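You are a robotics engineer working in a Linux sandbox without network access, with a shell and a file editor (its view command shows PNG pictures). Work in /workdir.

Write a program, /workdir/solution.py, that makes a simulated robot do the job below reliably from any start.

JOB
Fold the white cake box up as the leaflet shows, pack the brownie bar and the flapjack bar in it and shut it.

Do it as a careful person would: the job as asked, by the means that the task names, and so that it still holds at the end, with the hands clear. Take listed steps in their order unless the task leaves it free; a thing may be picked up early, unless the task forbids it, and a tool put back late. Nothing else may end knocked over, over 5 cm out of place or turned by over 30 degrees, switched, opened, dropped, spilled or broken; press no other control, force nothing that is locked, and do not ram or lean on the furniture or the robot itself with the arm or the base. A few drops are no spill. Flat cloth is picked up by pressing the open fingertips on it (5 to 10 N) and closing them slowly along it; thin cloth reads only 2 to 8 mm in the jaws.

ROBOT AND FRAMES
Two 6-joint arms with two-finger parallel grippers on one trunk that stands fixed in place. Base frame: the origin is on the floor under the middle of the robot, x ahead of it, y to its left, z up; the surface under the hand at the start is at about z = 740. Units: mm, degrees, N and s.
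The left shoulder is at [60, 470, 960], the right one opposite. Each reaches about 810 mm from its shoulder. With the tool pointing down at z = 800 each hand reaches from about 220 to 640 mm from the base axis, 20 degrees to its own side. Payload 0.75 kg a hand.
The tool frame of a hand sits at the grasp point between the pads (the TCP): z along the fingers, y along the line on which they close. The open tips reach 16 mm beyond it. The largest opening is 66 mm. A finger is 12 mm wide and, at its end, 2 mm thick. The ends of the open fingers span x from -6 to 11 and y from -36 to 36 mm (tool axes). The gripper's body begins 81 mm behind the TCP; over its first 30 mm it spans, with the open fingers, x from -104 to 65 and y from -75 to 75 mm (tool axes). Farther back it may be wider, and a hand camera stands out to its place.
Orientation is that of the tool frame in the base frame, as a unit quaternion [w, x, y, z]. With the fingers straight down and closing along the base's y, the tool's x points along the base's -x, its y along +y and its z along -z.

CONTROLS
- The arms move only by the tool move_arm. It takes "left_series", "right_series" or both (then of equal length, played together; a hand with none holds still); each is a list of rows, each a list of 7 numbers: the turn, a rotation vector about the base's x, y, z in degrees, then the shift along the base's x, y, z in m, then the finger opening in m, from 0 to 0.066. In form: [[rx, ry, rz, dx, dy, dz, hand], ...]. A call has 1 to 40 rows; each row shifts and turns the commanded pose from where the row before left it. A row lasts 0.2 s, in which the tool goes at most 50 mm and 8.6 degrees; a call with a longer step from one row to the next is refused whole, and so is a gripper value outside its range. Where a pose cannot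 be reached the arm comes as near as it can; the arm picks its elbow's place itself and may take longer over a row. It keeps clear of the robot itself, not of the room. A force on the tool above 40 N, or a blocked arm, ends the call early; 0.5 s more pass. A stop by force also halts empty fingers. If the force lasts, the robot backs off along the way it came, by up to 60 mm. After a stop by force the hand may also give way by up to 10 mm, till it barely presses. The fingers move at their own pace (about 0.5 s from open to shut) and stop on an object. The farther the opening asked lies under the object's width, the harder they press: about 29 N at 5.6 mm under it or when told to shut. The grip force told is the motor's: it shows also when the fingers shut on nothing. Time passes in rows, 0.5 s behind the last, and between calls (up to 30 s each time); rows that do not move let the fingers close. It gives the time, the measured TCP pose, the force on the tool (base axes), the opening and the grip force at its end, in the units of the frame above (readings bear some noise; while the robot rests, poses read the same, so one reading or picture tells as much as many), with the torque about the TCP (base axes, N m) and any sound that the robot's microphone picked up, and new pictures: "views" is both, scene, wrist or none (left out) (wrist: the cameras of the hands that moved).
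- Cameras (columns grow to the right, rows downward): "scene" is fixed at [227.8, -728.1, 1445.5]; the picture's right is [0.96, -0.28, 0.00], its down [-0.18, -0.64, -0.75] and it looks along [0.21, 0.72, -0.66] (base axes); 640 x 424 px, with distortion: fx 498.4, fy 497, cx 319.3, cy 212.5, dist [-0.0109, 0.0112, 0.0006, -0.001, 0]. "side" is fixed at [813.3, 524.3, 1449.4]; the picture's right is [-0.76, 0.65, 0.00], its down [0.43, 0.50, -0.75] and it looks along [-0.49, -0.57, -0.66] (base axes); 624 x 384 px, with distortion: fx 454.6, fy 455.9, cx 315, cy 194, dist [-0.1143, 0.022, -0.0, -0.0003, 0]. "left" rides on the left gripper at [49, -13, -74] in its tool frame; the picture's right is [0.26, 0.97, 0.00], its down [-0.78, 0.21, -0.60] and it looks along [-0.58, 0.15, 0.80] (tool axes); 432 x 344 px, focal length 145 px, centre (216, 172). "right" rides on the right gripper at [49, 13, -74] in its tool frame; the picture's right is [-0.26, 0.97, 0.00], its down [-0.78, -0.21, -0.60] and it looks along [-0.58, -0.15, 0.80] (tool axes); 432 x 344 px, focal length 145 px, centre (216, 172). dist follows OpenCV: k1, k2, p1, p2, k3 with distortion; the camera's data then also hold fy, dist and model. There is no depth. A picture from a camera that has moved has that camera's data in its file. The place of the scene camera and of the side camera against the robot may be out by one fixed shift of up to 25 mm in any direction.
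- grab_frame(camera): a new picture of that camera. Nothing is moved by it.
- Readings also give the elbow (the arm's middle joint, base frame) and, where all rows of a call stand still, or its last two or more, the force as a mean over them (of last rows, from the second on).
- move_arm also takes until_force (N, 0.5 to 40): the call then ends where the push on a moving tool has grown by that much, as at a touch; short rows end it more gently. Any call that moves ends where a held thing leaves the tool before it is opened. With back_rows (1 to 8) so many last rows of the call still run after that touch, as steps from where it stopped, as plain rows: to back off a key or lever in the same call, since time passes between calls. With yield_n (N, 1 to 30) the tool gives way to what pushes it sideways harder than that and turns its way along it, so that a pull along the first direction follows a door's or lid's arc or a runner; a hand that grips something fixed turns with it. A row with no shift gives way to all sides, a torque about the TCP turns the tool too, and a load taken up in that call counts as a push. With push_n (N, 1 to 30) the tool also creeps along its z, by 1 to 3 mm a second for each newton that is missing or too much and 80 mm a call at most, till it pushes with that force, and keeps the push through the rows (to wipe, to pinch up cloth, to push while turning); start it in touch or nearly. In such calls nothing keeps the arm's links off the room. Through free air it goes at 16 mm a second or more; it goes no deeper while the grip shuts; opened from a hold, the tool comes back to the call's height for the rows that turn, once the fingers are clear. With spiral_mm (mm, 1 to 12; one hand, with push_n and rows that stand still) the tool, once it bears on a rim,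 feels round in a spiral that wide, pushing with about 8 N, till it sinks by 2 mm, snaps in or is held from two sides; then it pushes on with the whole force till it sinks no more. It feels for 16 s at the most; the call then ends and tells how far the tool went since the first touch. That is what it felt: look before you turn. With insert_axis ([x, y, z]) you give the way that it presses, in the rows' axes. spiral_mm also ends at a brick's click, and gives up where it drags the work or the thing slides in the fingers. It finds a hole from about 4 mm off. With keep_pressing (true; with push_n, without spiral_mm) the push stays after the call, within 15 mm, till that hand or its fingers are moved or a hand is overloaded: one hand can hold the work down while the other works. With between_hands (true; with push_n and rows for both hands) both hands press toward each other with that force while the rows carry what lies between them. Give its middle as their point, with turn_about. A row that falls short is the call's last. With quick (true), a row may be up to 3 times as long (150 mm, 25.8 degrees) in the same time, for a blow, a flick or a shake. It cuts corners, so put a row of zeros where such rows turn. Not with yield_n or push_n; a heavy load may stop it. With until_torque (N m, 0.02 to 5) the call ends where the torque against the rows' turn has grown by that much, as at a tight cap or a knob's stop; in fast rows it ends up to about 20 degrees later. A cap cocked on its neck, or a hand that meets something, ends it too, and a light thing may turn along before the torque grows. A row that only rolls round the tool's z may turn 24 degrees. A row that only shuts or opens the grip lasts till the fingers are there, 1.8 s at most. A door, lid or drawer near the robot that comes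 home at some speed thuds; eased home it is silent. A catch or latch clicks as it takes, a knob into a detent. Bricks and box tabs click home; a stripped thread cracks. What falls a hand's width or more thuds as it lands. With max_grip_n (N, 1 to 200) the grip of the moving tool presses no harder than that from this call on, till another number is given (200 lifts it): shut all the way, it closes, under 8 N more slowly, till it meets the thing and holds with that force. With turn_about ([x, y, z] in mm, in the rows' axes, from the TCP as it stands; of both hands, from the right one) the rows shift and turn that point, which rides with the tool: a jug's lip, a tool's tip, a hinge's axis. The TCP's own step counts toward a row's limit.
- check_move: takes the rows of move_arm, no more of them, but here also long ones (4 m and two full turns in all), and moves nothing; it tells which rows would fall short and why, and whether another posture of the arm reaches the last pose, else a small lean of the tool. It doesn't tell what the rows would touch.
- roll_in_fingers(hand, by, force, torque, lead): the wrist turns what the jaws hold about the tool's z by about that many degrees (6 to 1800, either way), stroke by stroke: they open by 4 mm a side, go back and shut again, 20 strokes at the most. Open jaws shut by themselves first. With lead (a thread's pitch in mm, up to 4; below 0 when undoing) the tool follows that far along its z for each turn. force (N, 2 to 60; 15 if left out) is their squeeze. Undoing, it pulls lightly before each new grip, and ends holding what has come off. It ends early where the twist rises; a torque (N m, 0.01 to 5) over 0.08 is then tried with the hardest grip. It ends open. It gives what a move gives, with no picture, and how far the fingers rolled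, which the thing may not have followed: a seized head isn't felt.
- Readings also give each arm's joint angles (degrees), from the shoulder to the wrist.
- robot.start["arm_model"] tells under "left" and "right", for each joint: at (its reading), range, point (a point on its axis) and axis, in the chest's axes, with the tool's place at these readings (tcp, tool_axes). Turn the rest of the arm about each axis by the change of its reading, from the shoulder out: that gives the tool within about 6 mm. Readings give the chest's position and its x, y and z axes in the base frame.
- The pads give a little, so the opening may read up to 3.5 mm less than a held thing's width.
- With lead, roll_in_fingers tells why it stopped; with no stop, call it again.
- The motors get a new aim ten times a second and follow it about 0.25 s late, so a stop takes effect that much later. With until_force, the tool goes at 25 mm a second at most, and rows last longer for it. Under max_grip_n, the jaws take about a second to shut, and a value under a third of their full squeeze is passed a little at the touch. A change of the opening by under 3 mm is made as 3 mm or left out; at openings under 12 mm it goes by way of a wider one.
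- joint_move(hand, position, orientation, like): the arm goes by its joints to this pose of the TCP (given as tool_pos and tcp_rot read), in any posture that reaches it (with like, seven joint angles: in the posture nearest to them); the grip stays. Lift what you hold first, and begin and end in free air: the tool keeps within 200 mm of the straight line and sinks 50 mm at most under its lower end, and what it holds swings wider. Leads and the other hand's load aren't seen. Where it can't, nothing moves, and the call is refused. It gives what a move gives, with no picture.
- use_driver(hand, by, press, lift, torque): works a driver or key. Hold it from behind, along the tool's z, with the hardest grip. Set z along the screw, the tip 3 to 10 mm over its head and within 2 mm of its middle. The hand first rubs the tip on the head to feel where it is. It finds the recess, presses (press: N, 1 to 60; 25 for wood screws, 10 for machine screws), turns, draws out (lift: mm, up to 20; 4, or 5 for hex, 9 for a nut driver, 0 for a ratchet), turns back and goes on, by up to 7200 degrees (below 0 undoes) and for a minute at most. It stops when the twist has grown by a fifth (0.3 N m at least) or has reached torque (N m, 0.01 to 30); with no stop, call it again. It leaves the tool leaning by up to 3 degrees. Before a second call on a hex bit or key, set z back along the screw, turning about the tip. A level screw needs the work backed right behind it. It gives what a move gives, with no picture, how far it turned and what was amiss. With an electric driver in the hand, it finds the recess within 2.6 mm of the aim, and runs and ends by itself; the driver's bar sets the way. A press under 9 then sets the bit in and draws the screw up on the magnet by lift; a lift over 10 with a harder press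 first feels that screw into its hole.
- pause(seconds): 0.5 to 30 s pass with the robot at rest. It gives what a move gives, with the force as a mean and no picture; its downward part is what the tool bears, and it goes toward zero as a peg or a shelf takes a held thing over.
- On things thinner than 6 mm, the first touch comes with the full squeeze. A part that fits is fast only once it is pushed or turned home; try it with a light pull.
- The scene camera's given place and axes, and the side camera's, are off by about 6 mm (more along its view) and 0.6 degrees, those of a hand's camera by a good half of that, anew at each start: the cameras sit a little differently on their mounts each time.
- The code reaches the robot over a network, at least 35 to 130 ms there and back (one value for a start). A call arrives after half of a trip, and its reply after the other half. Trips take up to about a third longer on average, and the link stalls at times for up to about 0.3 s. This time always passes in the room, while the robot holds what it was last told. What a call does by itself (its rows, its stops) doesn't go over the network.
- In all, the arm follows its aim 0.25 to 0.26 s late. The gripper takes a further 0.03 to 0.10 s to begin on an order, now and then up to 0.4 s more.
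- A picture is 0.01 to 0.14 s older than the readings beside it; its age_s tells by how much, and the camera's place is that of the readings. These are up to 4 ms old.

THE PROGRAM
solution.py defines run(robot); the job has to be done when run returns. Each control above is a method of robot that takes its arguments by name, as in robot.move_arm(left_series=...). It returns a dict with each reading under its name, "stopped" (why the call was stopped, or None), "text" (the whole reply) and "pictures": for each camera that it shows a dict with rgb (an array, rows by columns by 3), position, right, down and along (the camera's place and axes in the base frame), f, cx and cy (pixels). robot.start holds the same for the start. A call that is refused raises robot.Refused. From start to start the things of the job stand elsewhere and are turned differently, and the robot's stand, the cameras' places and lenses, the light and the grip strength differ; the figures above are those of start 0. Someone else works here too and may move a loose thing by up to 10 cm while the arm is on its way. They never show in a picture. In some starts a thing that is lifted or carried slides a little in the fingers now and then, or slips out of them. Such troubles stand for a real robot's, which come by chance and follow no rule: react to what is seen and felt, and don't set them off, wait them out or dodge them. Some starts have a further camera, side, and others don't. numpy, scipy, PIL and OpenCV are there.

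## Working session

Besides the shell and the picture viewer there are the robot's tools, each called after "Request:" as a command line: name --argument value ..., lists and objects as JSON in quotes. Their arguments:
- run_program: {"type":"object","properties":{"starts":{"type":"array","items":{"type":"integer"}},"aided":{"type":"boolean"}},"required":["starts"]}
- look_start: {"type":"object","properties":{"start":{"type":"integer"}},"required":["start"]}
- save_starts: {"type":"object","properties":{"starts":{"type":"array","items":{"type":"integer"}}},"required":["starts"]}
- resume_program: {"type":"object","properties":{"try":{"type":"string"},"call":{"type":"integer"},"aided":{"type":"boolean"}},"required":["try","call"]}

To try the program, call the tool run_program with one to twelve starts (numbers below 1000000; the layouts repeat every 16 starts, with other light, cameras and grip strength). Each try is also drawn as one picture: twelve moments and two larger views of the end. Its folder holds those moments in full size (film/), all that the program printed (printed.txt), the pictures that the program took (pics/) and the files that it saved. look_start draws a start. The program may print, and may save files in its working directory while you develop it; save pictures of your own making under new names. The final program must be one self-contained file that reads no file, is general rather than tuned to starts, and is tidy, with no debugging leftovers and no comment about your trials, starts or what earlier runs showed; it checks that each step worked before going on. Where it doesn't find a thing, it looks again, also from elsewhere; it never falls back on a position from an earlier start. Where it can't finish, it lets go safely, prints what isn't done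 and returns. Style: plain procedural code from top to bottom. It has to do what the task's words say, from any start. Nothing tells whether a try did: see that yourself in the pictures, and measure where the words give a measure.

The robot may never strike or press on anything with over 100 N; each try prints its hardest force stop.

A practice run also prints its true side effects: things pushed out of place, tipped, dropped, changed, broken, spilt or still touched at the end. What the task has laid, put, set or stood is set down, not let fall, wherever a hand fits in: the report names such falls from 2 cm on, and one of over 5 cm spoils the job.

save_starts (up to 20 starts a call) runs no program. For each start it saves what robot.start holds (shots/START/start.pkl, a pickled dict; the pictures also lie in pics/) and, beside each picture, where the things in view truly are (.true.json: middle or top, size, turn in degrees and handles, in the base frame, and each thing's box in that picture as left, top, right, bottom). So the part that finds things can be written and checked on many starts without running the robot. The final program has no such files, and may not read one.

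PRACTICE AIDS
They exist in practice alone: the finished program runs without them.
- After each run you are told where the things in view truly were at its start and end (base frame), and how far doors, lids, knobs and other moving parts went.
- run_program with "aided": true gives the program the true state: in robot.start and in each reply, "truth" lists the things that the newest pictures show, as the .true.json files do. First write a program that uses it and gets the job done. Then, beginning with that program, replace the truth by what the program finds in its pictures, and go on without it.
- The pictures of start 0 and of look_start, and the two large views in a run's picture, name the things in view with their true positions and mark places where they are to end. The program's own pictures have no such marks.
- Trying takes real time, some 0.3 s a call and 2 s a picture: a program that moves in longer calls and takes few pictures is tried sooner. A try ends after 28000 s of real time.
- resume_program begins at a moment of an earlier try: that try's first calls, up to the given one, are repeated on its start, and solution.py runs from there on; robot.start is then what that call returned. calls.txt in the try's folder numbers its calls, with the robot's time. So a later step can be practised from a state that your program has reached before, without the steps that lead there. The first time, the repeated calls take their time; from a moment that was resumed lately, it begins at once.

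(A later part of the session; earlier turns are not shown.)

```bash
cd /workdir; cat src/4fold.py
```

```text
# ---------------------------------------------------------------- flaps

# For each flap: the point of its crease at which it is lifted, and its length from there.
FLAPS = {("side", -1): ((-81.5, -55), 53.5), ("side", 1): ((81.5, -55), 53.5), "inner": ((0, 146.3), 52.5),
         ("wing", -1): ((-77.1, -245), 45.3), ("wing", 1): ((77.1, -245), 45.3), "flap": ((0, -303), 44.9)}


def press_hard(hand, least, most):
    """Press down as hard, between these forces, as keeps the reading well under the arm's force stop."""
    to_spare = 34 - bear(hand, least * DOWN)
    bear(hand, min(most, least + to_spare) * DOWN)


def hold(hand, along, lean=0.65):
    """Keep the card down with the shut fingertips, at this place on its middle line."""
    if state[hand]["push"].any() and np.linalg.norm(tip_of(hand) - to_base(state["box"], (0, along, 0))) < 20:
        return
    z, y = ((0.1, -lean, -1), -ALONG_X) if hand == "left" else ((0, lean, -1), ALONG_X)
    let_go(hand)
    travel(hand, at((0, along, 16), z, y))
    locate_box()
    move(**{hand: at((0, along, 16), z, y)})
    settle(hand, within=2, tries=1)
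    move(**{hand: at((0, along, 2), z, y)}, step=4, free=False)
    press_hard(hand, 12, 20)


def lift_flap(name):
    """Pin the card beside a crease with one fingertip, take the flat flap's edge on the other pad, and tip the hand.

    The hand lands with its weight on the outer tip, which slides along the table to the edge as the tilt is eased."""
    (hinge, length), outward, shift = FLAPS[name], PANELS[name][1], np.zeros(3)
    hand, pin, angle = ("left", 4.5, 33.5) if name == "inner" else ("right", min(12.0, 61 - length), 36.5)
    y, wide = ALONG_Y if outward[1] else -ALONG_X, length + pin + 5
    tilt = state["tilts"].get(name, 2.35 + 0.1 * pin + 0.15 * outward[0])
    # The joints' friction adds to the press at a near flap and takes from it at a far one.
    light, firm = 18 + 4 * outward[0], 25 + 5 * outward[0]

    def fingers(tipped, height, opening, press=0.0, width=None):
        z = DOWN + np.tan(np.radians(tipped)) * outward
        p, R, _ = at([*hinge, height] - pin * outward, z, y, width or opening, -np.sign(outward @ y))
        return p + shift, R, opening, press * DOWN

    def pinch(tipped, press, opening=length - 8):
        return fingers(tipped, 2, opening, press, length + pin * np.cos(np.radians(tipped)))

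    def inner_tip():
        return from_base(state["box"], tip_of(hand)) @ outward - state[hand]["width"] / 2

    if hand == "right":
        rest("left")
    travel(hand, fingers(-tilt, 25, wide), 70)
    locate_box()
    move(**{hand: fingers(-tilt, 14, wide)})
    for _ in range(4):
        settle(hand)
        move(**{hand: [fingers(-tilt, 2, wide), fingers(-tilt, 2, wide, light)]}, step=4, free=False)
        off = (miss_of(hand) + shift) * [1, 1, 0]
        if abs(off @ place_of(state["box"])[1] @ outward) < 2:
            break
        shift -= 0.8 * off
        move(**{hand: [fingers(-tilt, 3, wide), fingers(-tilt, 14, wide)]}, step=4, free=False)
    else:
        return False
    landed = inner_tip()
    move(**{hand: [pinch(a - tilt, light) for a in (0, 0, *np.linspace(0, 1.6, 14))]}, free=False, max_grip_n=6)
    skidded = inner_tip() - landed > pin / 2 + 2
    tipping = [pinch(a, light) for a in (-1, 0, 1, 2.5)] + [pinch(a, firm) for a in np.linspace(4, angle, 10)]
    squeeze = move(**{hand: tipping}, free=False, max_grip_n=9)[hand + "_grip_force"]
    with contextlib.suppress(Slipped):
        bear(hand, 8 * DOWN)
    easing = [pinch(angle, 8, state[hand]["width"] + 3), fingers(angle, 3, wide - 4, 4), fingers(angle, 10, wide)]
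    move(**{hand: easing}, step=8, free=False, max_grip_n=200)
    move(**{hand: fingers(angle / 2, 70, 66)}, step=15)
    state["folds"][name] = 17 if squeeze > 3 else 5
    if squeeze > 3 or locate_box(name) > 10:
        return True
    state["tilts"][name] = np.clip(tilt + (-0.5 if skidded else 0.4), 1.5, 5.0)
    return False


def pad_by(hinge, outward, y, opening=66, tilt=5.0):
    """Waypoints for the pad of an open hand beside a flap: by distance outward from its hinge, height and push."""
    def pad(distance, height, push=(0, 0)):
        z = DOWN - np.tan(np.radians(tilt)) * outward
        pose = at([*hinge, height] + distance * outward, z, y, opening, np.sign(outward @ y))
        return *pose, place_of(state["box"])[1] @ (push[0] * outward - push[1] * DOWN)

    return pad


def fold_over(pad, length, angle, push):
    """Catch the lifted edge of a flap on the right pad, lead it over to an angle and let the crease set there."""
    def over(a, force):
        c, s = np.cos(np.radians(a)), np.sin(np.radians(a))
        return pad((length - 9) * c + 1.5 * s, 1.5 + (length - 9) * s - 1.5 * c, (-force * s, force * c))

    travel("right", pad(length + 8, 14), 75)
    move(right=[pad(length + 8, 1), pad(length - 2, 1)], step=8, free=False)
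    arc = [over(a, max(0, a - 70) / 18) for a in (10, 25, 45, 70, 90, 105, 125, 140) if a < angle - 8]
    move(right=arc + [over(angle - 8, push)], step=5, free=False)
    dwell(2)
    move(right=over(angle, push), step=2, free=False)
    dwell()
    move(right=[over(angle - 20, 0), over(angle - 55, 0), pad(35, length + 15)], step=10)


def fold_flap(name):
    """Bend a side or a lid wing so far that it springs back to square.

    The lid's flap is bent less: its spring against the front wall is what keeps the lid shut."""
    (hinge, length), outward = FLAPS[name], PANELS[name][1]
    enough = 55 if name == "flap" else 80
    if locate_box(name) < enough:
        if state["folds"][name] < 12 and state["attempt"] and not lift_flap(name):
            return False
        if name == "flap":
            hold("left", -185, 0.55)
            fold_over(pad_by(hinge, outward, ALONG_Y, 25, 35), length, 115, 3)
        elif name[0] == "wing":
            hold("left", -185, 0.55)
            fold_over(pad_by((hinge[0], -268), outward, ALONG_X), length, 152 - 3 * outward[0], 7)
        else:
            hold("left", 35)
            fold_over(pad_by(hinge, outward, ALONG_X), length, 158, 7)
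            state["folds"].update({("ear", name[1], end): -32 for end in (-1, 1)})
        locate_box(name)
    return state["folds"][name] >= enough


# ---------------------------------------------------------------- ears

def fold_ear(side, end):
    """Sweep an ear round with the inner finger, well past square, while the outer finger backs the side wall."""
    def fingers(inner, outer, along, height, lean=0.8):
        z = (-0.012 * max(0, inner - 105) * (side < 0), -lean * end, -1)
        return at((side * (inner + outer) / 2, end * (83.2 + along), height), z, -end * ALONG_X, outer - inner)

    def sweep(a, outer=0, lean=0.8):
        across, along = 45 * np.sin(np.radians(a)), 45 * np.cos(np.radians(a))
        inner = 82.7 - across + 1.5 * np.sign(along)
        return fingers(inner, max(inner, outer), along + 7, 13 + across * (0.12 if a <= 90 else 0.08), lean)

    hand, name = "left" if end > 0 else "right", ("ear", side, end)
    hold(*(("right", -25) if end > 0 else ("left", 100)))
    travel(hand, fingers(130, 130, 95, 45), 90)
    locate_box()
    move(**{hand: [fingers(130, 130, 72, 15), fingers(130, 130, 46, 13)]}, step=10)
    to_square = [sweep(-10), sweep(10), sweep(30, 70), sweep(50, 92), sweep(70, 99), sweep(88, 99, 0.55)]
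    beyond = [sweep(a, outer, 0.3) for a, outer in ((105, 96), (120, 88), (135, 85), (149 if end > 0 else 157, 85))]
    move(**{hand: to_square}, step=8, free=False)
    brush(hand, beyond, step=6)
    dwell()
    move(**{hand: [fingers(inner, 85, -30, 15, 0.3) for inner in (47, 38, 29, 20, 17, 17)]}, free=False)
    reply = move(**{hand: [fingers(22, 88, -33, 25, 0.3), fingers(24, 90, -30, 75, 0.3)]}, step=15, views="wrist")
    state["folds"][name] = read_ear(views_in(reply)[0], name)
    return state["folds"][name] >= 80 - 2 * state["attempt"]


# ---------------------------------------------------------------- the front wall

ROLLING_X = 40      # the left hand rolls the wall off its middle, which leaves the right hand room on its top


def jaws(lower, upper, x=0, press=0):
    """Waypoint of the left hand with its two fingertips at these (Y, Z) of the box frame."""
    across = np.subtract(lower, upper)
    pose = at((x, *np.add(lower, upper) / 2), (0, across[1], -across[0]), (0, *across), np.linalg.norm(across))
    return *pose, press * DOWN


def raise_front():
    """Get a finger under the inner wall's lifted edge and lead the front wall up against the ears."""
    if locate_box("front") < 20:
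        hold("right", -25)
        if state["attempt"] and not lift_flap("inner"):
            return False
        pad = pad_by((0, 86.7), ALONG_Y, ALONG_Y, 52, 45)
        travel("left", pad(125, 35), 70)
        move(left=pad(122, 6), step=10, free=False)
        move(left=[pad(103, 4), pad(99, 14)], step=6, free=False)
        arc = ((93, 25), (90, 40), (88, 55), (88, 70), (88, 85), (88, 95))
        move(left=[pad(r * np.cos(np.radians(a)), r * np.sin(np.radians(a))) for r, a in arc], step=10, free=False)
        dwell(3)
        move(left=[pad(40, 85), pad(90, 90), pad(125, 90)], step=15)
        locate_box("front")
    return state["folds"]["front"] >= 20


def roll_front():
    """Stand the front wall up with one finger, roll its top and the inner wall over the ears with the other, and lock it."""
    def rising(angle, opening):
        angle, tilt = np.radians([angle, 48])
        upper = np.array([86.7 + 94 * np.cos(angle), 1.5 + 94 * np.sin(angle)])
        return jaws(upper + opening * np.array([np.cos(tilt), -np.sin(tilt)]), upper, ROLLING_X)

    if state["attempt"]:
        locate_box("front", "top", "inner")
    hold("right", -25)
    if state["attempt"] and state["folds"]["top"] + state["folds"]["inner"] > 58:
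        # The wall leans out with its top already hooked over, so the lower finger keeps low and close to it.
        travel("left", jaws((160, 32), (133, 90), ROLLING_X), 80)
        path = [(108, 32, 83, 90), (87, 40, 64, 92), (86, 40, 54, 72), (87, 36, 46, 56), (89, 28, 45, 36)]
    else:
        travel("left", jaws((205.1, 69.9), (205, 70), ROLLING_X), 70)
        move(left=jaws((185.1, 54.9), (185, 55), ROLLING_X), step=15)
        move(left=[rising(35, 0.1), rising(55, 15), rising(70, 35), rising(85, 55)], step=10, free=False)
        path = [(110, 55, 68, 95), (98, 46, 52, 85), (95, 38, 42, 70), (94, 32, 39, 53), (94, 26, 44, 34)]
    for tips in path + [(92, 24, 50, 29), (91, 22, 56, 25), (91, 19, 63, 21), (90, 16, 70, 17)]:
        brush("left", [jaws(tips[:2], tips[2:], ROLLING_X)], step=6, degrees=4)
    squeezing = [(*at((ROLLING_X, y, 14), DOWN, ALONG_Y), 5 * DOWN) for y in (80, 82)]
    brush("left", squeezing, step=6, degrees=5, max_grip_n=4)
    state["folds"].update(front=90, top=90, inner=90)
    pinch_wall()
    seat_tabs()
    rest(*HANDS)
    rolled = locate_box("front", "top", "inner") > 78 and state["folds"]["top"] + state["folds"]["inner"] > 130
    return rolled and (state["clicks"] >= 2 or state["attempt"] >= 4)


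def pinch_wall():
    """Squeeze the inner wall flat against the front wall, and draw it down till its tabs stand in their slots."""
    def astride(y, height, tilt=0, opening=0):
        return at((ROLLING_X, y, height), (0, np.tan(np.radians(tilt)), -1), ALONG_Y, opening)

    for _ in range(6):
        grip("left", 0)
        move(left=astride(82, 15, -2), degrees=2, free=False)
        if state["left"]["width"] < 11:
            break
        grip("left", 45)
        move(left=astride(81, 14, 10, 45), free=False)
    if not 5 < state["left"]["width"] < 11:
        raise Failed("the inner wall doesn't lie against the front wall")
    bear("right", 6 * DOWN)
    grip("left", 0, 12)
    move(left=[(*astride(83, 12), 20 * DOWN), (*astride(83, 5), 24 * DOWN)], step=2, free=False)
    bear("left", np.zeros(3))


def seat_tabs():
    """Press the pinched wall's tabs home, first with the right hand, then with both, till the creases have set."""
    def rim(hand, height, press=0.0):
        x, z = (-62, (0.8, 0.35, -1)) if hand == "right" else (ROLLING_X, (0, 0.18, -1))
        return *at((x, wall - 3, height), z, np.cross(z, ALONG_Y) * (1 if hand == "left" else -1)), press * DOWN

    def press(hand):
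        move(**{hand: rim(hand, 70)}, step=15)
        settle(hand, within=1.5)
        move(**{hand: [rim(hand, 57), rim(hand, 55, 20)]}, step=4, free=False)
        press_hard(hand, 20, 27)

    let_go("right")
    wall = from_base(state["box"], tip_of("left"))[1]
    aside = at((-120, -10, 110), (0.8, 0.35, -1), np.cross(ALONG_Y, (0.8, 0.35, -1)))
    travel("right", aside)
    press("right")
    grip("left", 20)
    move(left=raised(state["left"]["goal"], 80), step=15)
    move(left=rim("left", 80))
    press("left")
    dwell()
    for hand in HANDS:
        let_go(hand)
    move(right=aside, step=15)


# ---------------------------------------------------------------- sliding the half-folded box

def on_front(height, opening=0.0, tipped=0.0):
    """Waypoint of the left fingers astride the front wall, with the box tipped over its front edge."""
    R = turn([-np.radians(tipped), 0, 0])
    return at([0, 88.2, 0] + R @ [0, -4.8, height], R @ DOWN, ALONG_Y, opening)


def take_front(height, force):
    """Grip the rolled front wall with the left hand."""
    travel("left", on_front(75, 40), 90)
    locate_box()
    move(left=on_front(75, 40))
    settle("left", within=2)
    move(left=on_front(height, 40), step=10)
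    if not 5 < grip("left", 0, force) < 13:
        raise Failed("the front wall isn't between the fingers")


def shift_box(place):
    """Take the box by its rolled front wall and slide it to a place."""
    take_front(30, 15)
    state["box"] = place.copy()
    move(left=on_front(30), step=10, degrees=3)
    settle("left", within=2)
    grip("left", 40)
    move(left=on_front(90, 40), step=15)


def draw_box(place):
    """Slide the box to a place with a hand that holds it down."""
    hand, along = ("right", -25) if "front" in state["folds"] else ("left", 100)
    hold(hand, along)
    shift, (p, R) = np.array([*(place - state["box"])[:2], 0]), state[hand]["goal"]
    shift, force = shift + 6 * unit(shift), 8 * unit(shift) + 20 * DOWN     # the card trails the command
    move(**{hand: [(p, R, None, force), (p + shift, R, None, force), (p + shift, R, None, 20 * DOWN)]}, step=10, free=False)
    state["box"] = state["box"] + [*(tip_of(hand) - p - R @ TIP)[:2], 0]


def place_box(slack):
    """Bring the box to the place for the present part of the work, unless it lies there or its lid is already over."""
    place, degrees = state[state["part"]], 4 + slack / 2 if state["part"] == "lid" else 90
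    if not lies_at(place, 14 + slack, degrees):
        rest(*HANDS)
        if state["part"] != "lid":
            draw_box(place)
        elif "back" not in state["folds"] or locate_box("back", "lid") < 60:
            shift_box(place)
        rest(*HANDS)
        locate_box()
    return lies_at(place, 14 + slack, degrees)


def move_on(part):
    """Go over to the next part of the work, with the bars out of its way."""
    clear_bars()
    state["part"] = part
    return place_box(2 * state["attempt"])


# ---------------------------------------------------------------- the back wall and the lid

FROM_BEHIND = (0, 1, -1)    # the right fingers' direction when they work on the lid's outside


def on_panel(name, point, **folds):
    """Where a point of the flat blank lies in the box frame with some creases at other angles."""
    origin, axes = folded(BASE, {**state["folds"], **folds})[name]
    return origin + axes @ point - [0, 0, TABLE]


def raise_back():
    """Lead the back wall up to square by the lid's flap, then lay the lid out again for its wings to be folded.

    The back ears are nudged in first: the wall would wedge under one that stood out."""
    def fingers(back, lid, opening, finger):
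        point = on_panel("flap", (0, -325, 1.5 + 2.5 * finger), back=back, lid=lid)
        return at(np.maximum(point, [0, -400, 1 + 0.7 * opening * (finger > 0)]), FROM_BEHIND, ALONG_Y, opening, finger)

    def below(y, height):
        return at((0, y, height), FROM_BEHIND, ALONG_Y, 40, -1)

    if state["attempt"] and locate_box("flap") < 10 and not lift_flap("flap"):
        return False
    hold("left", 0)
    nudges = [at((x, y, 28), FROM_BEHIND, ALONG_Y) for x in (-48, 48) for y in (-112, -62, -112)]
    travel("right", nudges[0], 90)
    move(right=nudges, step=10, free=False)
    travel("right", below(-360, 25), 75)
    move(right=[below(-358, 5), below(-336, 3)], step=8, free=False)
    for back in (4, 10, 20, 30, 40, 50, 60, 70, 80, 90):
        move(right=fingers(back, min(20 + state["attempt"], 0.7 * back), 40, -1), step=12, free=False)
    risen = locate_box("back", "lid") > 70
    way_down = [fingers(70, 12, 40, -1), fingers(55, 8, 40, -1)] + [fingers(a, 0, 40, 1) for a in (45, 35, 25, 15)]
    move(right=way_down, step=25, free=False)
    move(right=[fingers(8, 0, 16, 1), fingers(0, 0, 16, 1)], step=10, free=False)
    state["folds"].update(back=1, lid=0)
    dwell()
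    hold("left", -185, 0.55)
    move(right=[below(-330, 2), below(-365, 4), below(-375, 50)], step=15, free=False)
    return risen


def behind_lid(back, lid, along=70.0):
    """Waypoint of the shut right fingertips on the outside of the lid."""
    return at(on_panel("lid", (0, -139.7 - along, -2), back=back, lid=lid), FROM_BEHIND, -ALONG_X)


def stand_lid():
    """Tip the box forward to get a finger under its lid, and set the back wall's crease so that the lid stays up."""
    rest(*HANDS)
    if locate_box("back", "lid") < 28:
        travel("right", at((0, -345, 15), FROM_BEHIND, -ALONG_X), 100)
        settle("right", within=2)
        take_front(25, 20)
        move(left=[on_front(25, 0, a) for a in (5, 10, 15, 20)], degrees=3, free=False)
        move(right=at((0, -275, 8), FROM_BEHIND, -ALONG_X), step=12, free=False)
        move(left=[on_front(25, 0, a) for a in (15, 10, 5, 0)], degrees=3, free=False)
        for arc in ((15, 25, 35, 45), (55, 65, 75, 85, 92)):
            move(right=[behind_lid(a, min(20, 0.5 * a), 135) for a in arc], step=15, free=False)
        dwell()
        move(right=[behind_lid(a, 8, 135) for a in (75, 60, 45, 30, 20)], step=20, free=False)
        grip("left", 40)
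        move(left=on_front(90, 40), right=drawn_back("right"), step=15)
        rest(*HANDS)
        locate_box("back", "lid")
    return state["folds"]["back"] >= 28


def lies_in_box(pose):
    return np.abs(from_base(state["box"], to_base(pose, BAR_OUTLINE))[:, :2]).max() < 88


def pack(name, along):
    """Lay a bar across the box's floor at this place."""
    views = views_in(rest(*HANDS, views="both"))
    locate_box()
    pose = find_bar(name, views)
    if not lies_in_box(pose):
        spot = np.array([*to_base(state["box"], (0, along, 0))[:2], state["box"][2] + 90])
        carry_bar(name, pose, [spot], CARD, 72)
    score, pose = search_bar(overlook(state["box"]), name, state["box"], CARD)
    return score > 0.4 and lies_in_box(pose)


def lead_lid():
    """With the left fingers on the rim, push the back wall up and the lid over till its flap nears the front wall."""
    def rim(y, height, press=0.0):
        return *at((0, y, height), (0.1, -1, -1), -ALONG_X), press * DOWN

    travel("left", rim(84, 70), 110)
    locate_box()
    move(left=rim(84, 70))
    settle("left", within=2)
    move(left=[rim(84, 58), rim(84, 56, 12)], step=4, free=False)
    travel("right", behind_lid(20, 0, 120), 120)
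    move(right=behind_lid(20, 0))
    settle("right", within=2)
    move(right=[behind_lid(a, min(20, 0.3 * a)) for a in (35, 45, 55, 65, 75, 85, 91)], step=20, free=False)
    for arc in ((30, 36), (42, 48), (55, 62)):
        move(right=[behind_lid(91, a) for a in arc], step=8, free=False)
    move(left=[rim(84, 58), rim(90, 62), rim(150, 90), rim(150, 150)], step=12, free=False)


def tuck_flap():
    """With the right fingers behind the box, pinch the flap in over the lid's corner and press the lid home."""
    def corner(lid, flap, gap=0.0):
        return jaws(on_panel("flap", (0, -334, -gap), back=89, lid=lid, flap=flap)[1:],
                    on_panel("lid", (0, -278, -gap), back=89, lid=lid)[1:])

    def behind(y, height):
        return at((0, y, height), FROM_BEHIND, -ALONG_X)

    p, R, opening, _ = corner(69, 70, 8)
    move(left=swing("left", (p - 25 * R[:, 2], R, opening)), right=behind_lid(91, 65), step=20)
    settle("left", within=1.5)
    move(left=corner(69, 70), step=5, free=False)
    move(right=[behind_lid(91, 55), behind(-104, 72), behind(-102, 36), behind(-91, 36)], step=10, free=False)
    for lid, flap in ((69, 82), (69, 93), (69, 104), (69, 116), (73, 116), (77, 116)):
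        move(left=corner(lid, flap), step=3, degrees=3, free=False)
    down = [jaws((82, 62), (46, 84)), jaws((83, 61), (48, 72)), jaws((82.5, 59), (50, 59))]
    move(left=down, step=3, degrees=3, free=False)
    move(left=jaws((82.5, 55), (50, 55), press=12), step=3, free=False)
    dwell()
    move(left=[jaws((82.5, 58), (50, 58)), jaws((82.5, 100), (50, 100))], right=[behind(-105, 40), behind(-130, 80)],
         step=8, free=False)


def is_shut():
    rest(*HANDS)
    return locate_box("back", "lid") + state["folds"]["lid"] > 172


def shut():
    if not is_shut():
        lead_lid()
        tuck_flap()
        state["folds"].update(back=88, lid=92, flap=87)
        dwell(5)
        return is_shut()
    return True
```

```bash
cd /workdir; cat src/5run.py; cat dev2.py; cat b2.sh s2.sh; ls
```

```text
# ---------------------------------------------------------------- the job

ATTEMPTS = 12
# Each part of the job with its steps; a step looks first, acts, and returns whether it has worked.
JOB = [("finding the flat box", [(calibrate, SURVEY[::2]), (choose_places,)]),
       ("sliding it to where both hands reach it", [(bring_blank,), (calibrate, SURVEY), (move_on, "sides")]),
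       ("raising its sides", [(step, ("side", side)) for step in (lift_flap, fold_flap) for side in (-1, 1)]),
       ("folding its ears in", [(fold_ear, 1, -1), (fold_ear, -1, -1), (move_on, "front"),
                                (fold_ear, 1, 1), (fold_ear, -1, 1)]),
       ("raising its front wall", [(lift_flap, "inner"), (lift_flap, "inner"), (raise_front,)]),
       ("locking its inner wall", [(roll_front,)]),
       ("raising its back wall", [(move_on, "lid"), (lift_flap, ("wing", -1)), (lift_flap, ("wing", 1)),
                                  (lift_flap, "flap"), (raise_back,)]),
       ("folding the lid's wings and flap", [(fold_flap, ("wing", -1)), (fold_flap, ("wing", 1)), (fold_flap, "flap"),
                                             (stand_lid,)]),
       ("packing the brownie bar", [(pack, "brownie", 22)]),
       ("packing the flapjack bar", [(pack, "flapjack", -40)]),
       ("shutting the box", [(shut,)])]


def back_off():
    """Let go of whatever the fingers touch, and take both hands out of the way."""
    for _ in range(3):
        try:
            low = [hand for hand in HANDS if tip_of(hand)[2] < TABLE + 200]
            for hand in low:
                bear(hand, np.zeros(3))
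                grip(hand, min(66, state[hand]["width"] + 15) if state[hand]["width"] > 2 else 0)
            if low:
                move(**{hand: drawn_back(hand) for hand in low}, step=12)
            rest(*HANDS)
            return
        except (Failed, state["robot"].Refused) as trouble:
            print("Backing off:", trouble)


def carry_out(step, *arguments):
    """Repeat a step till it has worked; back off whenever it is cut short, and put the box back if it was pushed away."""
    state["firmness"] = 1.0
    for state["attempt"] in range(ATTEMPTS):
        try:
            if state["part"]:
                place_box(max(-6, 12 - 4 * state["attempt"]))
            if step(*arguments):
                return True
        except (Failed, state["robot"].Refused) as trouble:
            print("Cut short:", trouble)
            back_off()
            if "sides" in state:
                find_box_again()
    return False


def run(robot):
    set_up(robot)
    for index, (_, steps) in enumerate(JOB):
        if not all(carry_out(*step) for step in steps):
            back_off()
            print("Not done: " + ", ".join(part for part, _ in JOB[index:]) + ".")
            return
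    print("The box is folded, packed and shut.")


# ---------------------------------------------------------------- development harness
import pickle, time
np.set_printoptions(precision=1, suppress=True, linewidth=250)
OUT = open('out.txt', 'w'); LOG = []; NCALL = [0]; TRUTH = {}; KEEP = [True]; PEAK = [0, '']; G = globals()
def say(*a):
    OUT.write(' '.join(f'{x:.2f}' if isinstance(x, (float, np.floating)) else str(x) for x in a) + '\n'); OUT.flush()
def truth(r):
    t = r.get('truth', [])
    if isinstance(t, dict): t = t['things']
    return {a['name'].replace('white cake box ', '').replace('white cake ', ''): a for a in t}
SHORT = {'right side': 'RS', 'left side': 'LS', 'right front ear': 'RFE', 'left front ear': 'LFE', 'right back ear': 'RBE', 'left back ear': 'LBE', 'front wall': 'FW', 'wall top': 'WT', 'inner wall': 'IW', 'back wall': 'BW', 'lid': 'LID', 'right lid wing': 'RW', 'left lid wing': 'LW', 'lid flap': 'LF'}
NAME = {'RS': ('side', -1), 'LS': ('side', 1), 'RFE': ('ear', -1, 1), 'LFE': ('ear', 1, 1), 'RBE': ('ear', -1, -1), 'LBE': ('ear', 1, -1), 'FW': 'front', 'WT': 'top', 'IW': 'inner', 'BW': 'back', 'LID': 'lid', 'RW': ('wing', -1), 'LW': ('wing', 1), 'LF': 'flap'}
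BYNAME = {v: k for k, v in NAME.items()}; SHOWN = {}
def true_angles(): return {s: TRUTH[k]['now'] for k, s in SHORT.items() if k in TRUTH}
def changed():
    out = [(s, a) for s, a in true_angles().items() if abs(a - SHOWN.get(s, 0)) > 1.5]; SHOWN.update(out)
    return ' '.join(f'{s}={a:.0f}' for s, a in out)
def dbox():
    b = TRUTH.get('box')
    return f"dbox {np.r_[b['centre'][:2], (b['yaw'] + 360) % 360 - 180] - state.get('box', 0)}{' tilt %s' % b['tilt'] if b.get('tilt') else ''}" if b else ''
def where():
    import traceback
    return '>'.join(f'{f.name}:{f.lineno}' for f in traceback.extract_stack() if 'solution' in f.filename and f.lineno < HARNESS and f.name not in ('run', 'carry_out', 'send', 'move', '<genexpr>', '<module>'))
class Spy:
    def __init__(s, robot): s.robot = robot; s.start = s.last = s.arm = robot.start; s.Refused = robot.Refused
    def __getattr__(s, n):
        def f(**k):
            r = getattr(s.robot, n)(**k); NCALL[0] += 1
            if 'left_wrist_force' in r:
                s.arm = r
                for h in HANDS:
                    F = np.linalg.norm(r[h + '_wrist_force'])
                    if F > PEAK[0]: PEAK[:] = F, h[0] + ' ' + where()
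            if r.get('pictures'):
                TRUTH.update(truth(r))
                if KEEP[0]: LOG.append((NCALL[0], r, {h: state[h]['q'].copy() for h in HANDS}, state.get('box'), dict(state['folds']), where()))
            if r.get('stopped'): say('  STOP', NCALL[0], where(), r['stopped'][:95], *[np.round(r[h + '_wrist_force']) for h in HANDS])
            if r.get('heard'): say('  HEARD', NCALL[0], r['heard'], where())
            if 'short' in r.get('text', ''): say('  TEXT', NCALL[0], [l[:160] for l in r['text'].split('\n') if 'short' in l])
            s.last = r
            if HOOK[0] and n == 'move_arm': HOOK[0](r)
            return r
        return f
HOOK = [None]
def tell(tag, *hands, pic=False):
    if pic: state['robot'].grab_frame(camera='scene')
    B = place_of(state['box'])[1]; r = state['robot'].arm
    say(f"  #{NCALL[0]} {tag}", *[f"{h[0].upper()} tip={from_base(state['box'], tip_of(h))} miss={B.T @ miss_of(h)} F={(B.T @ r[h + '_wrist_force']).round()} w={state[h]['width']:.0f} g={r[h + '_grip_force']:.1f}" for h in hands], *([dbox(), changed()] if pic else []))
def trace(*names, pic=True, views=None):
    """Log the hands after each move that is made inside these functions."""
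    plain = G['move']
    def move(*a, **k):
        w = where(); on = any(n + ':' in w for n in names) and not any(n + ':' in w for n in ('travel', 'rest', 'settle'))
        if on and views and 'views' not in k: k['views'] = views
        r = plain(*a, **k)
        if on: tell(w.split('>')[-1], *[h for h in HANDS if k.get(h) is not None], pic=pic)
        return r
    G['move'] = move
def wrap(name, after):
    plain = G[name]
    def f(*a, **k):
        r = plain(*a, **k); after(r, *a, **k); return r
    f.__name__ = name; G[name] = f
SHARE = [0]
wrap('cover_of', lambda r, v, poses: SHARE.append(r[1][0] / (r[0][0] + r[1][0] + 0.02)) if len(poses) == 1 else None)
wrap('locate_box', lambda r, *c: say(f'  #{NCALL[0]} located', state['box'], dbox(), f'bare {SHARE[-1]:.3f}', *[f"{BYNAME[n]} {state['folds'][n]:.0f}/{true_angles().get(BYNAME[n], -99):.0f}" for n in c], '|', changed()))
wrap('read_ear', lambda r, v, n: say(f'  #{NCALL[0]} ear {BYNAME[n]} {r}/{true_angles().get(BYNAME[n], -99):.0f}'))
def _bar(r, views, name, *a):
    t = TRUTH.get(name + ' bar'); say(f'  #{NCALL[0]} bar', name, r[0], r[1], 'true', *([t['centre'], t['yaw'] % 180, t.get('tilt')] if t else []))
wrap('search_bar', _bar)
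wrap('plan_carry', lambda r, *a: say('  plan', r))
wrap('grip', lambda r, h, o, *f: say(f'  #{NCALL[0]} grip', where().split('>')[-1], r, state['robot'].arm[h + '_grip_force']) if o == 0 else None)
wrap('search_box', lambda r, *a: say('  SEARCH', state['box'], '->', r))
LIFT = ['']
def _tips(r, *a, **k):
    import sys
    f = sys._getframe(2)
    if f.f_code.co_name == 'lift_flap' and k.get('max_grip_n') in (6, 9):
        v = f.f_locals; LIFT[0] += f"[{v['inner_tip']() - v['landed']:.0f} w{state[v['hand']]['width'] - v['length']:.0f} g{r[v['hand'] + '_grip_force']:.0f}]"
wrap('move', _tips)
def _lift(r, n): say('  LIFT', BYNAME[n], r, LIFT[0], state['tilts'].get(n, '')); LIFT[0] = ''
wrap('lift_flap', _lift)
def print(*a): say('  PRINT', *[str(x)[:110] for x in a])
def save(name): pickle.dump((NCALL[0], {k: v for k, v in state.items() if k != 'robot'}), open(f'cp_{name}.pkl', 'wb'))
def label(step): return step[0].__name__ + ''.join(' ' + BYNAME.get(a, str(a)) for a in step[1:] if not isinstance(a, list))
def go(robot, checkpoint=None, last=99, first=None):
    robot = Spy(robot); start = 0
    if checkpoint:
        NCALL[0], d = pickle.load(open('/workdir/runs/%s/cp_%s.pkl' % checkpoint, 'rb')); state.update({'rolled': False, 'part': None, 'tilts': {}, **d}); state['robot'] = robot; [state[h]['range'].__setitem__((2, 0), 0.35) for h in HANDS]; start = checkpoint[1] + 1
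    else: set_up(robot)
    steps = [s for _, part in JOB for s in part]
    try:
        for i, step in list(enumerate(steps))[start if first is None else first:last + 1]:
            def logged(*a, f=G[step[0].__name__]):
                if state['attempt']: say('  RETRY', label(step), state['attempt'])
                return f(*a)
            PEAK[0] = 0; t = time.process_time(); ok = carry_out(logged, *step[1:]); robot.grab_frame(camera='scene'); save(i)
            say('STEP', i, label(step), 'ok' if ok else 'FAILED', f"call {NCALL[0]} t={robot.arm['t']:.0f} cpu={time.process_time() - t:.0f} peak {PEAK[0]:.0f} {PEAK[1]} |", changed(), *([state[p] for p in WORK] if i == 1 else []))
            if not ok: back_off(); break
    finally:
        say('END', ' '.join(f'{s}={a:.0f}' for s, a in true_angles().items()), *[from_base((*TRUTH['box']['centre'][:2], TRUTH['box']['yaw'] + 180), np.array(TRUTH[b + ' bar']['centre'], float)).round() for b in BARS if b + ' bar' in TRUTH])
        save('end'); pickle.dump(LOG, open('log.pkl', 'wb'))
def any_resume(robot, runs, step, last):
    """Find the checkpoint that belongs to this resumed start by its time."""
    t = robot.pause(seconds=0.5)['t'] - 0.7
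    best = min(runs, key=lambda r: abs(t - float([l for l in open(f'/workdir/runs/{r}/out.txt') if l.startswith(f'STEP {step} ')][0].split('t=')[1].split()[0])))
    say('CP', best, t); go(robot, (best, step), last=last)
def snap(tag, *hands):
    r = state['robot']; r.grab_frame(camera='scene'); r.grab_frame(camera='right'); a = true_angles()
    def tips(h):
        p, R = true_pose(state[h], state[h]['q']); w = state[h]['width'] / 2
        return ' '.join(str(from_base(state['box'], p + R @ (TIP + [0, s * w, 0]))[1:].round()) for s in (1, -1))
    say(f"  #{NCALL[0]} {tag} L {tips('left')} w={state['left']['width']:.0f} g={r.arm['left_grip_force']:.0f} F={np.round(r.arm['left_wrist_force'])} R={np.round(r.arm['right_wrist_force'])}", *[f"{k}={a[k]:.0f}" for k in ('FW', 'WT', 'IW')], dbox())
def trace_roll():
    def after(r, *a, **k):
        w = where()
        if 'roll_front' in w and not any(n + ':' in w for n in ('travel', 'rest', 'settle', 'hold')): snap(w.split('>', 1)[-1])
    wrap('move', after); wrap('grip', after)
def trace_send(name='roll_front', keys=('FW', 'WT', 'IW', 'RFE', 'LFE'), skip=('rest', 'settle', 'hold', 'locate_box')):
    plain = G['send']; KEEP[0] = False
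    def send(series, **k):
        w = where(); on = name + ':' in w and not any(n + ':' in w for n in skip)
        if on and 'views' not in k: k['views'] = 'both'
        try: return plain(series, **k)
        finally:
            if on:
                r = state['robot'].arm; a = true_angles(); B = place_of(state['box'])[1]
                p, R = true_pose(state['left'], state['left']['q']); h = state['left']['width'] / 2
                t = [from_base(state['box'], p + R @ (TIP + [0, s * h, 0])).round().astype(int) for s in (1, -1)]
                b = TRUTH['box']; d = np.r_[b['centre'][:2], (b['yaw'] + 360) % 360 - 180] - state['box']
                say(f"#{NCALL[0]} {w.split('>')[-1] if 'seat' not in w and 'pinch' not in w else w.split('>',1)[-1].replace('seat_tabs','st').replace('pinch_wall','pw')} L x{t[0][0]} {t[0][1:]}{t[1][1:]} w{2*h:.0f} g{r['left_grip_force']:.0f} F{np.round(r['left_wrist_force']).astype(int)} R{from_base(state['box'], tip_of('right')).round().astype(int)} F{np.round(r['right_wrist_force']).astype(int)}".replace('  ', ' ').replace('[ ', '['), '/'.join(f'{a[k]:.0f}' for k in keys), 'd', *d.round().astype(int), 'tilt%s' % b['tilt'] if b.get('tilt') else '')
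    G['send'] = send
#!/bin/bash
# b2.sh [exp]: build the final program, or the program with the harness and an experiment
cd /workdir; cat src/*.py > solution.py
if [ -n "$1" ]; then n=$(wc -l < solution.py); { echo "HARNESS = $n"; cat dev2.py; echo "$1"; } >> solution.py; fi
python3 -m py_compile solution.py; python3 -m pyflakes solution.py 2>/dev/null | head
#!/bin/bash
# compact summary of a run call: s2.sh [NNN]
n=${1:-$(ls -d /workdir/runs/* | tail -1 | xargs basename | cut -c1-3)}
for d in /workdir/runs/${n}_*; do echo "== $(basename $d) $(grep STEP $d/out.txt | tail -1 | cut -d' ' -f2-8)"
grep -E 'STOP|RETRY|FAILED|PRINT|SEARCH|TEXT|END|HEARD' $d/out.txt | grep -v 'HEARD.*click' | grep -v 'PRINT.*stopped in' | sed -E 's/stopped in //; s/the force on the tool passed its limit//; s/\(the read[^[]*//; s/^ +//' | cut -c1-150; grep -A8 Traceback $d/printed.txt | tail -4; done
CAL.pkl
__pycache__
b.sh
b2.sh
ba.py
cal.py
calfix.py
core.py
d.sh
d1.py
d2.py
d2o.py
d3.py
d4.py
d5.py
d6.py
d7.py
dev.py
dev2.py
dr.py
dry.py
exp
exp_lift.py
exp_lift2.py
exp_lift3.py
exp_lift4.py
exp_lift5.py
exp_lift6.py
fit0.py
fits.pkl
geo.py
half.npy
job1.py
job2.py
job2_old.py
job3.py
job3_old.py
job3_pre.py
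job4.py
job5.py
kin.py
lay.py
lay2.py
leaf.py
lg.py
lg2.py
lib0.py
mk.sh
mont.py
off.py
out.sh
pickposes.py
pics
plot.py
poses.pkl
rect.py
runs
s2.sh
shots
solution.py
src
src_068
src_076
src_087
src_101
src_118
src_125
st.py
start0
sum.sh
t1.py
t10.py
t11.py
t12.py
t13.py
t14.py
t15.py
t16.py
t17.py
t18.py
t19.py
t2.py
t20.py
t21.py
t22.py
t23.py
t24.py
t25.py
t26.py
t27.py
t28.py
t29.py
t3.py
t30.py
t31.py
t32.py
t5.py
t6.py
t7.py
t8.py
t9.py
tips.py
tipsdev.py
tl.py
tl2.py
tl3.py
top.py
trk.py
trk2.py
trk3.py
trk4.py
v
vis.py
vis_old.py
```

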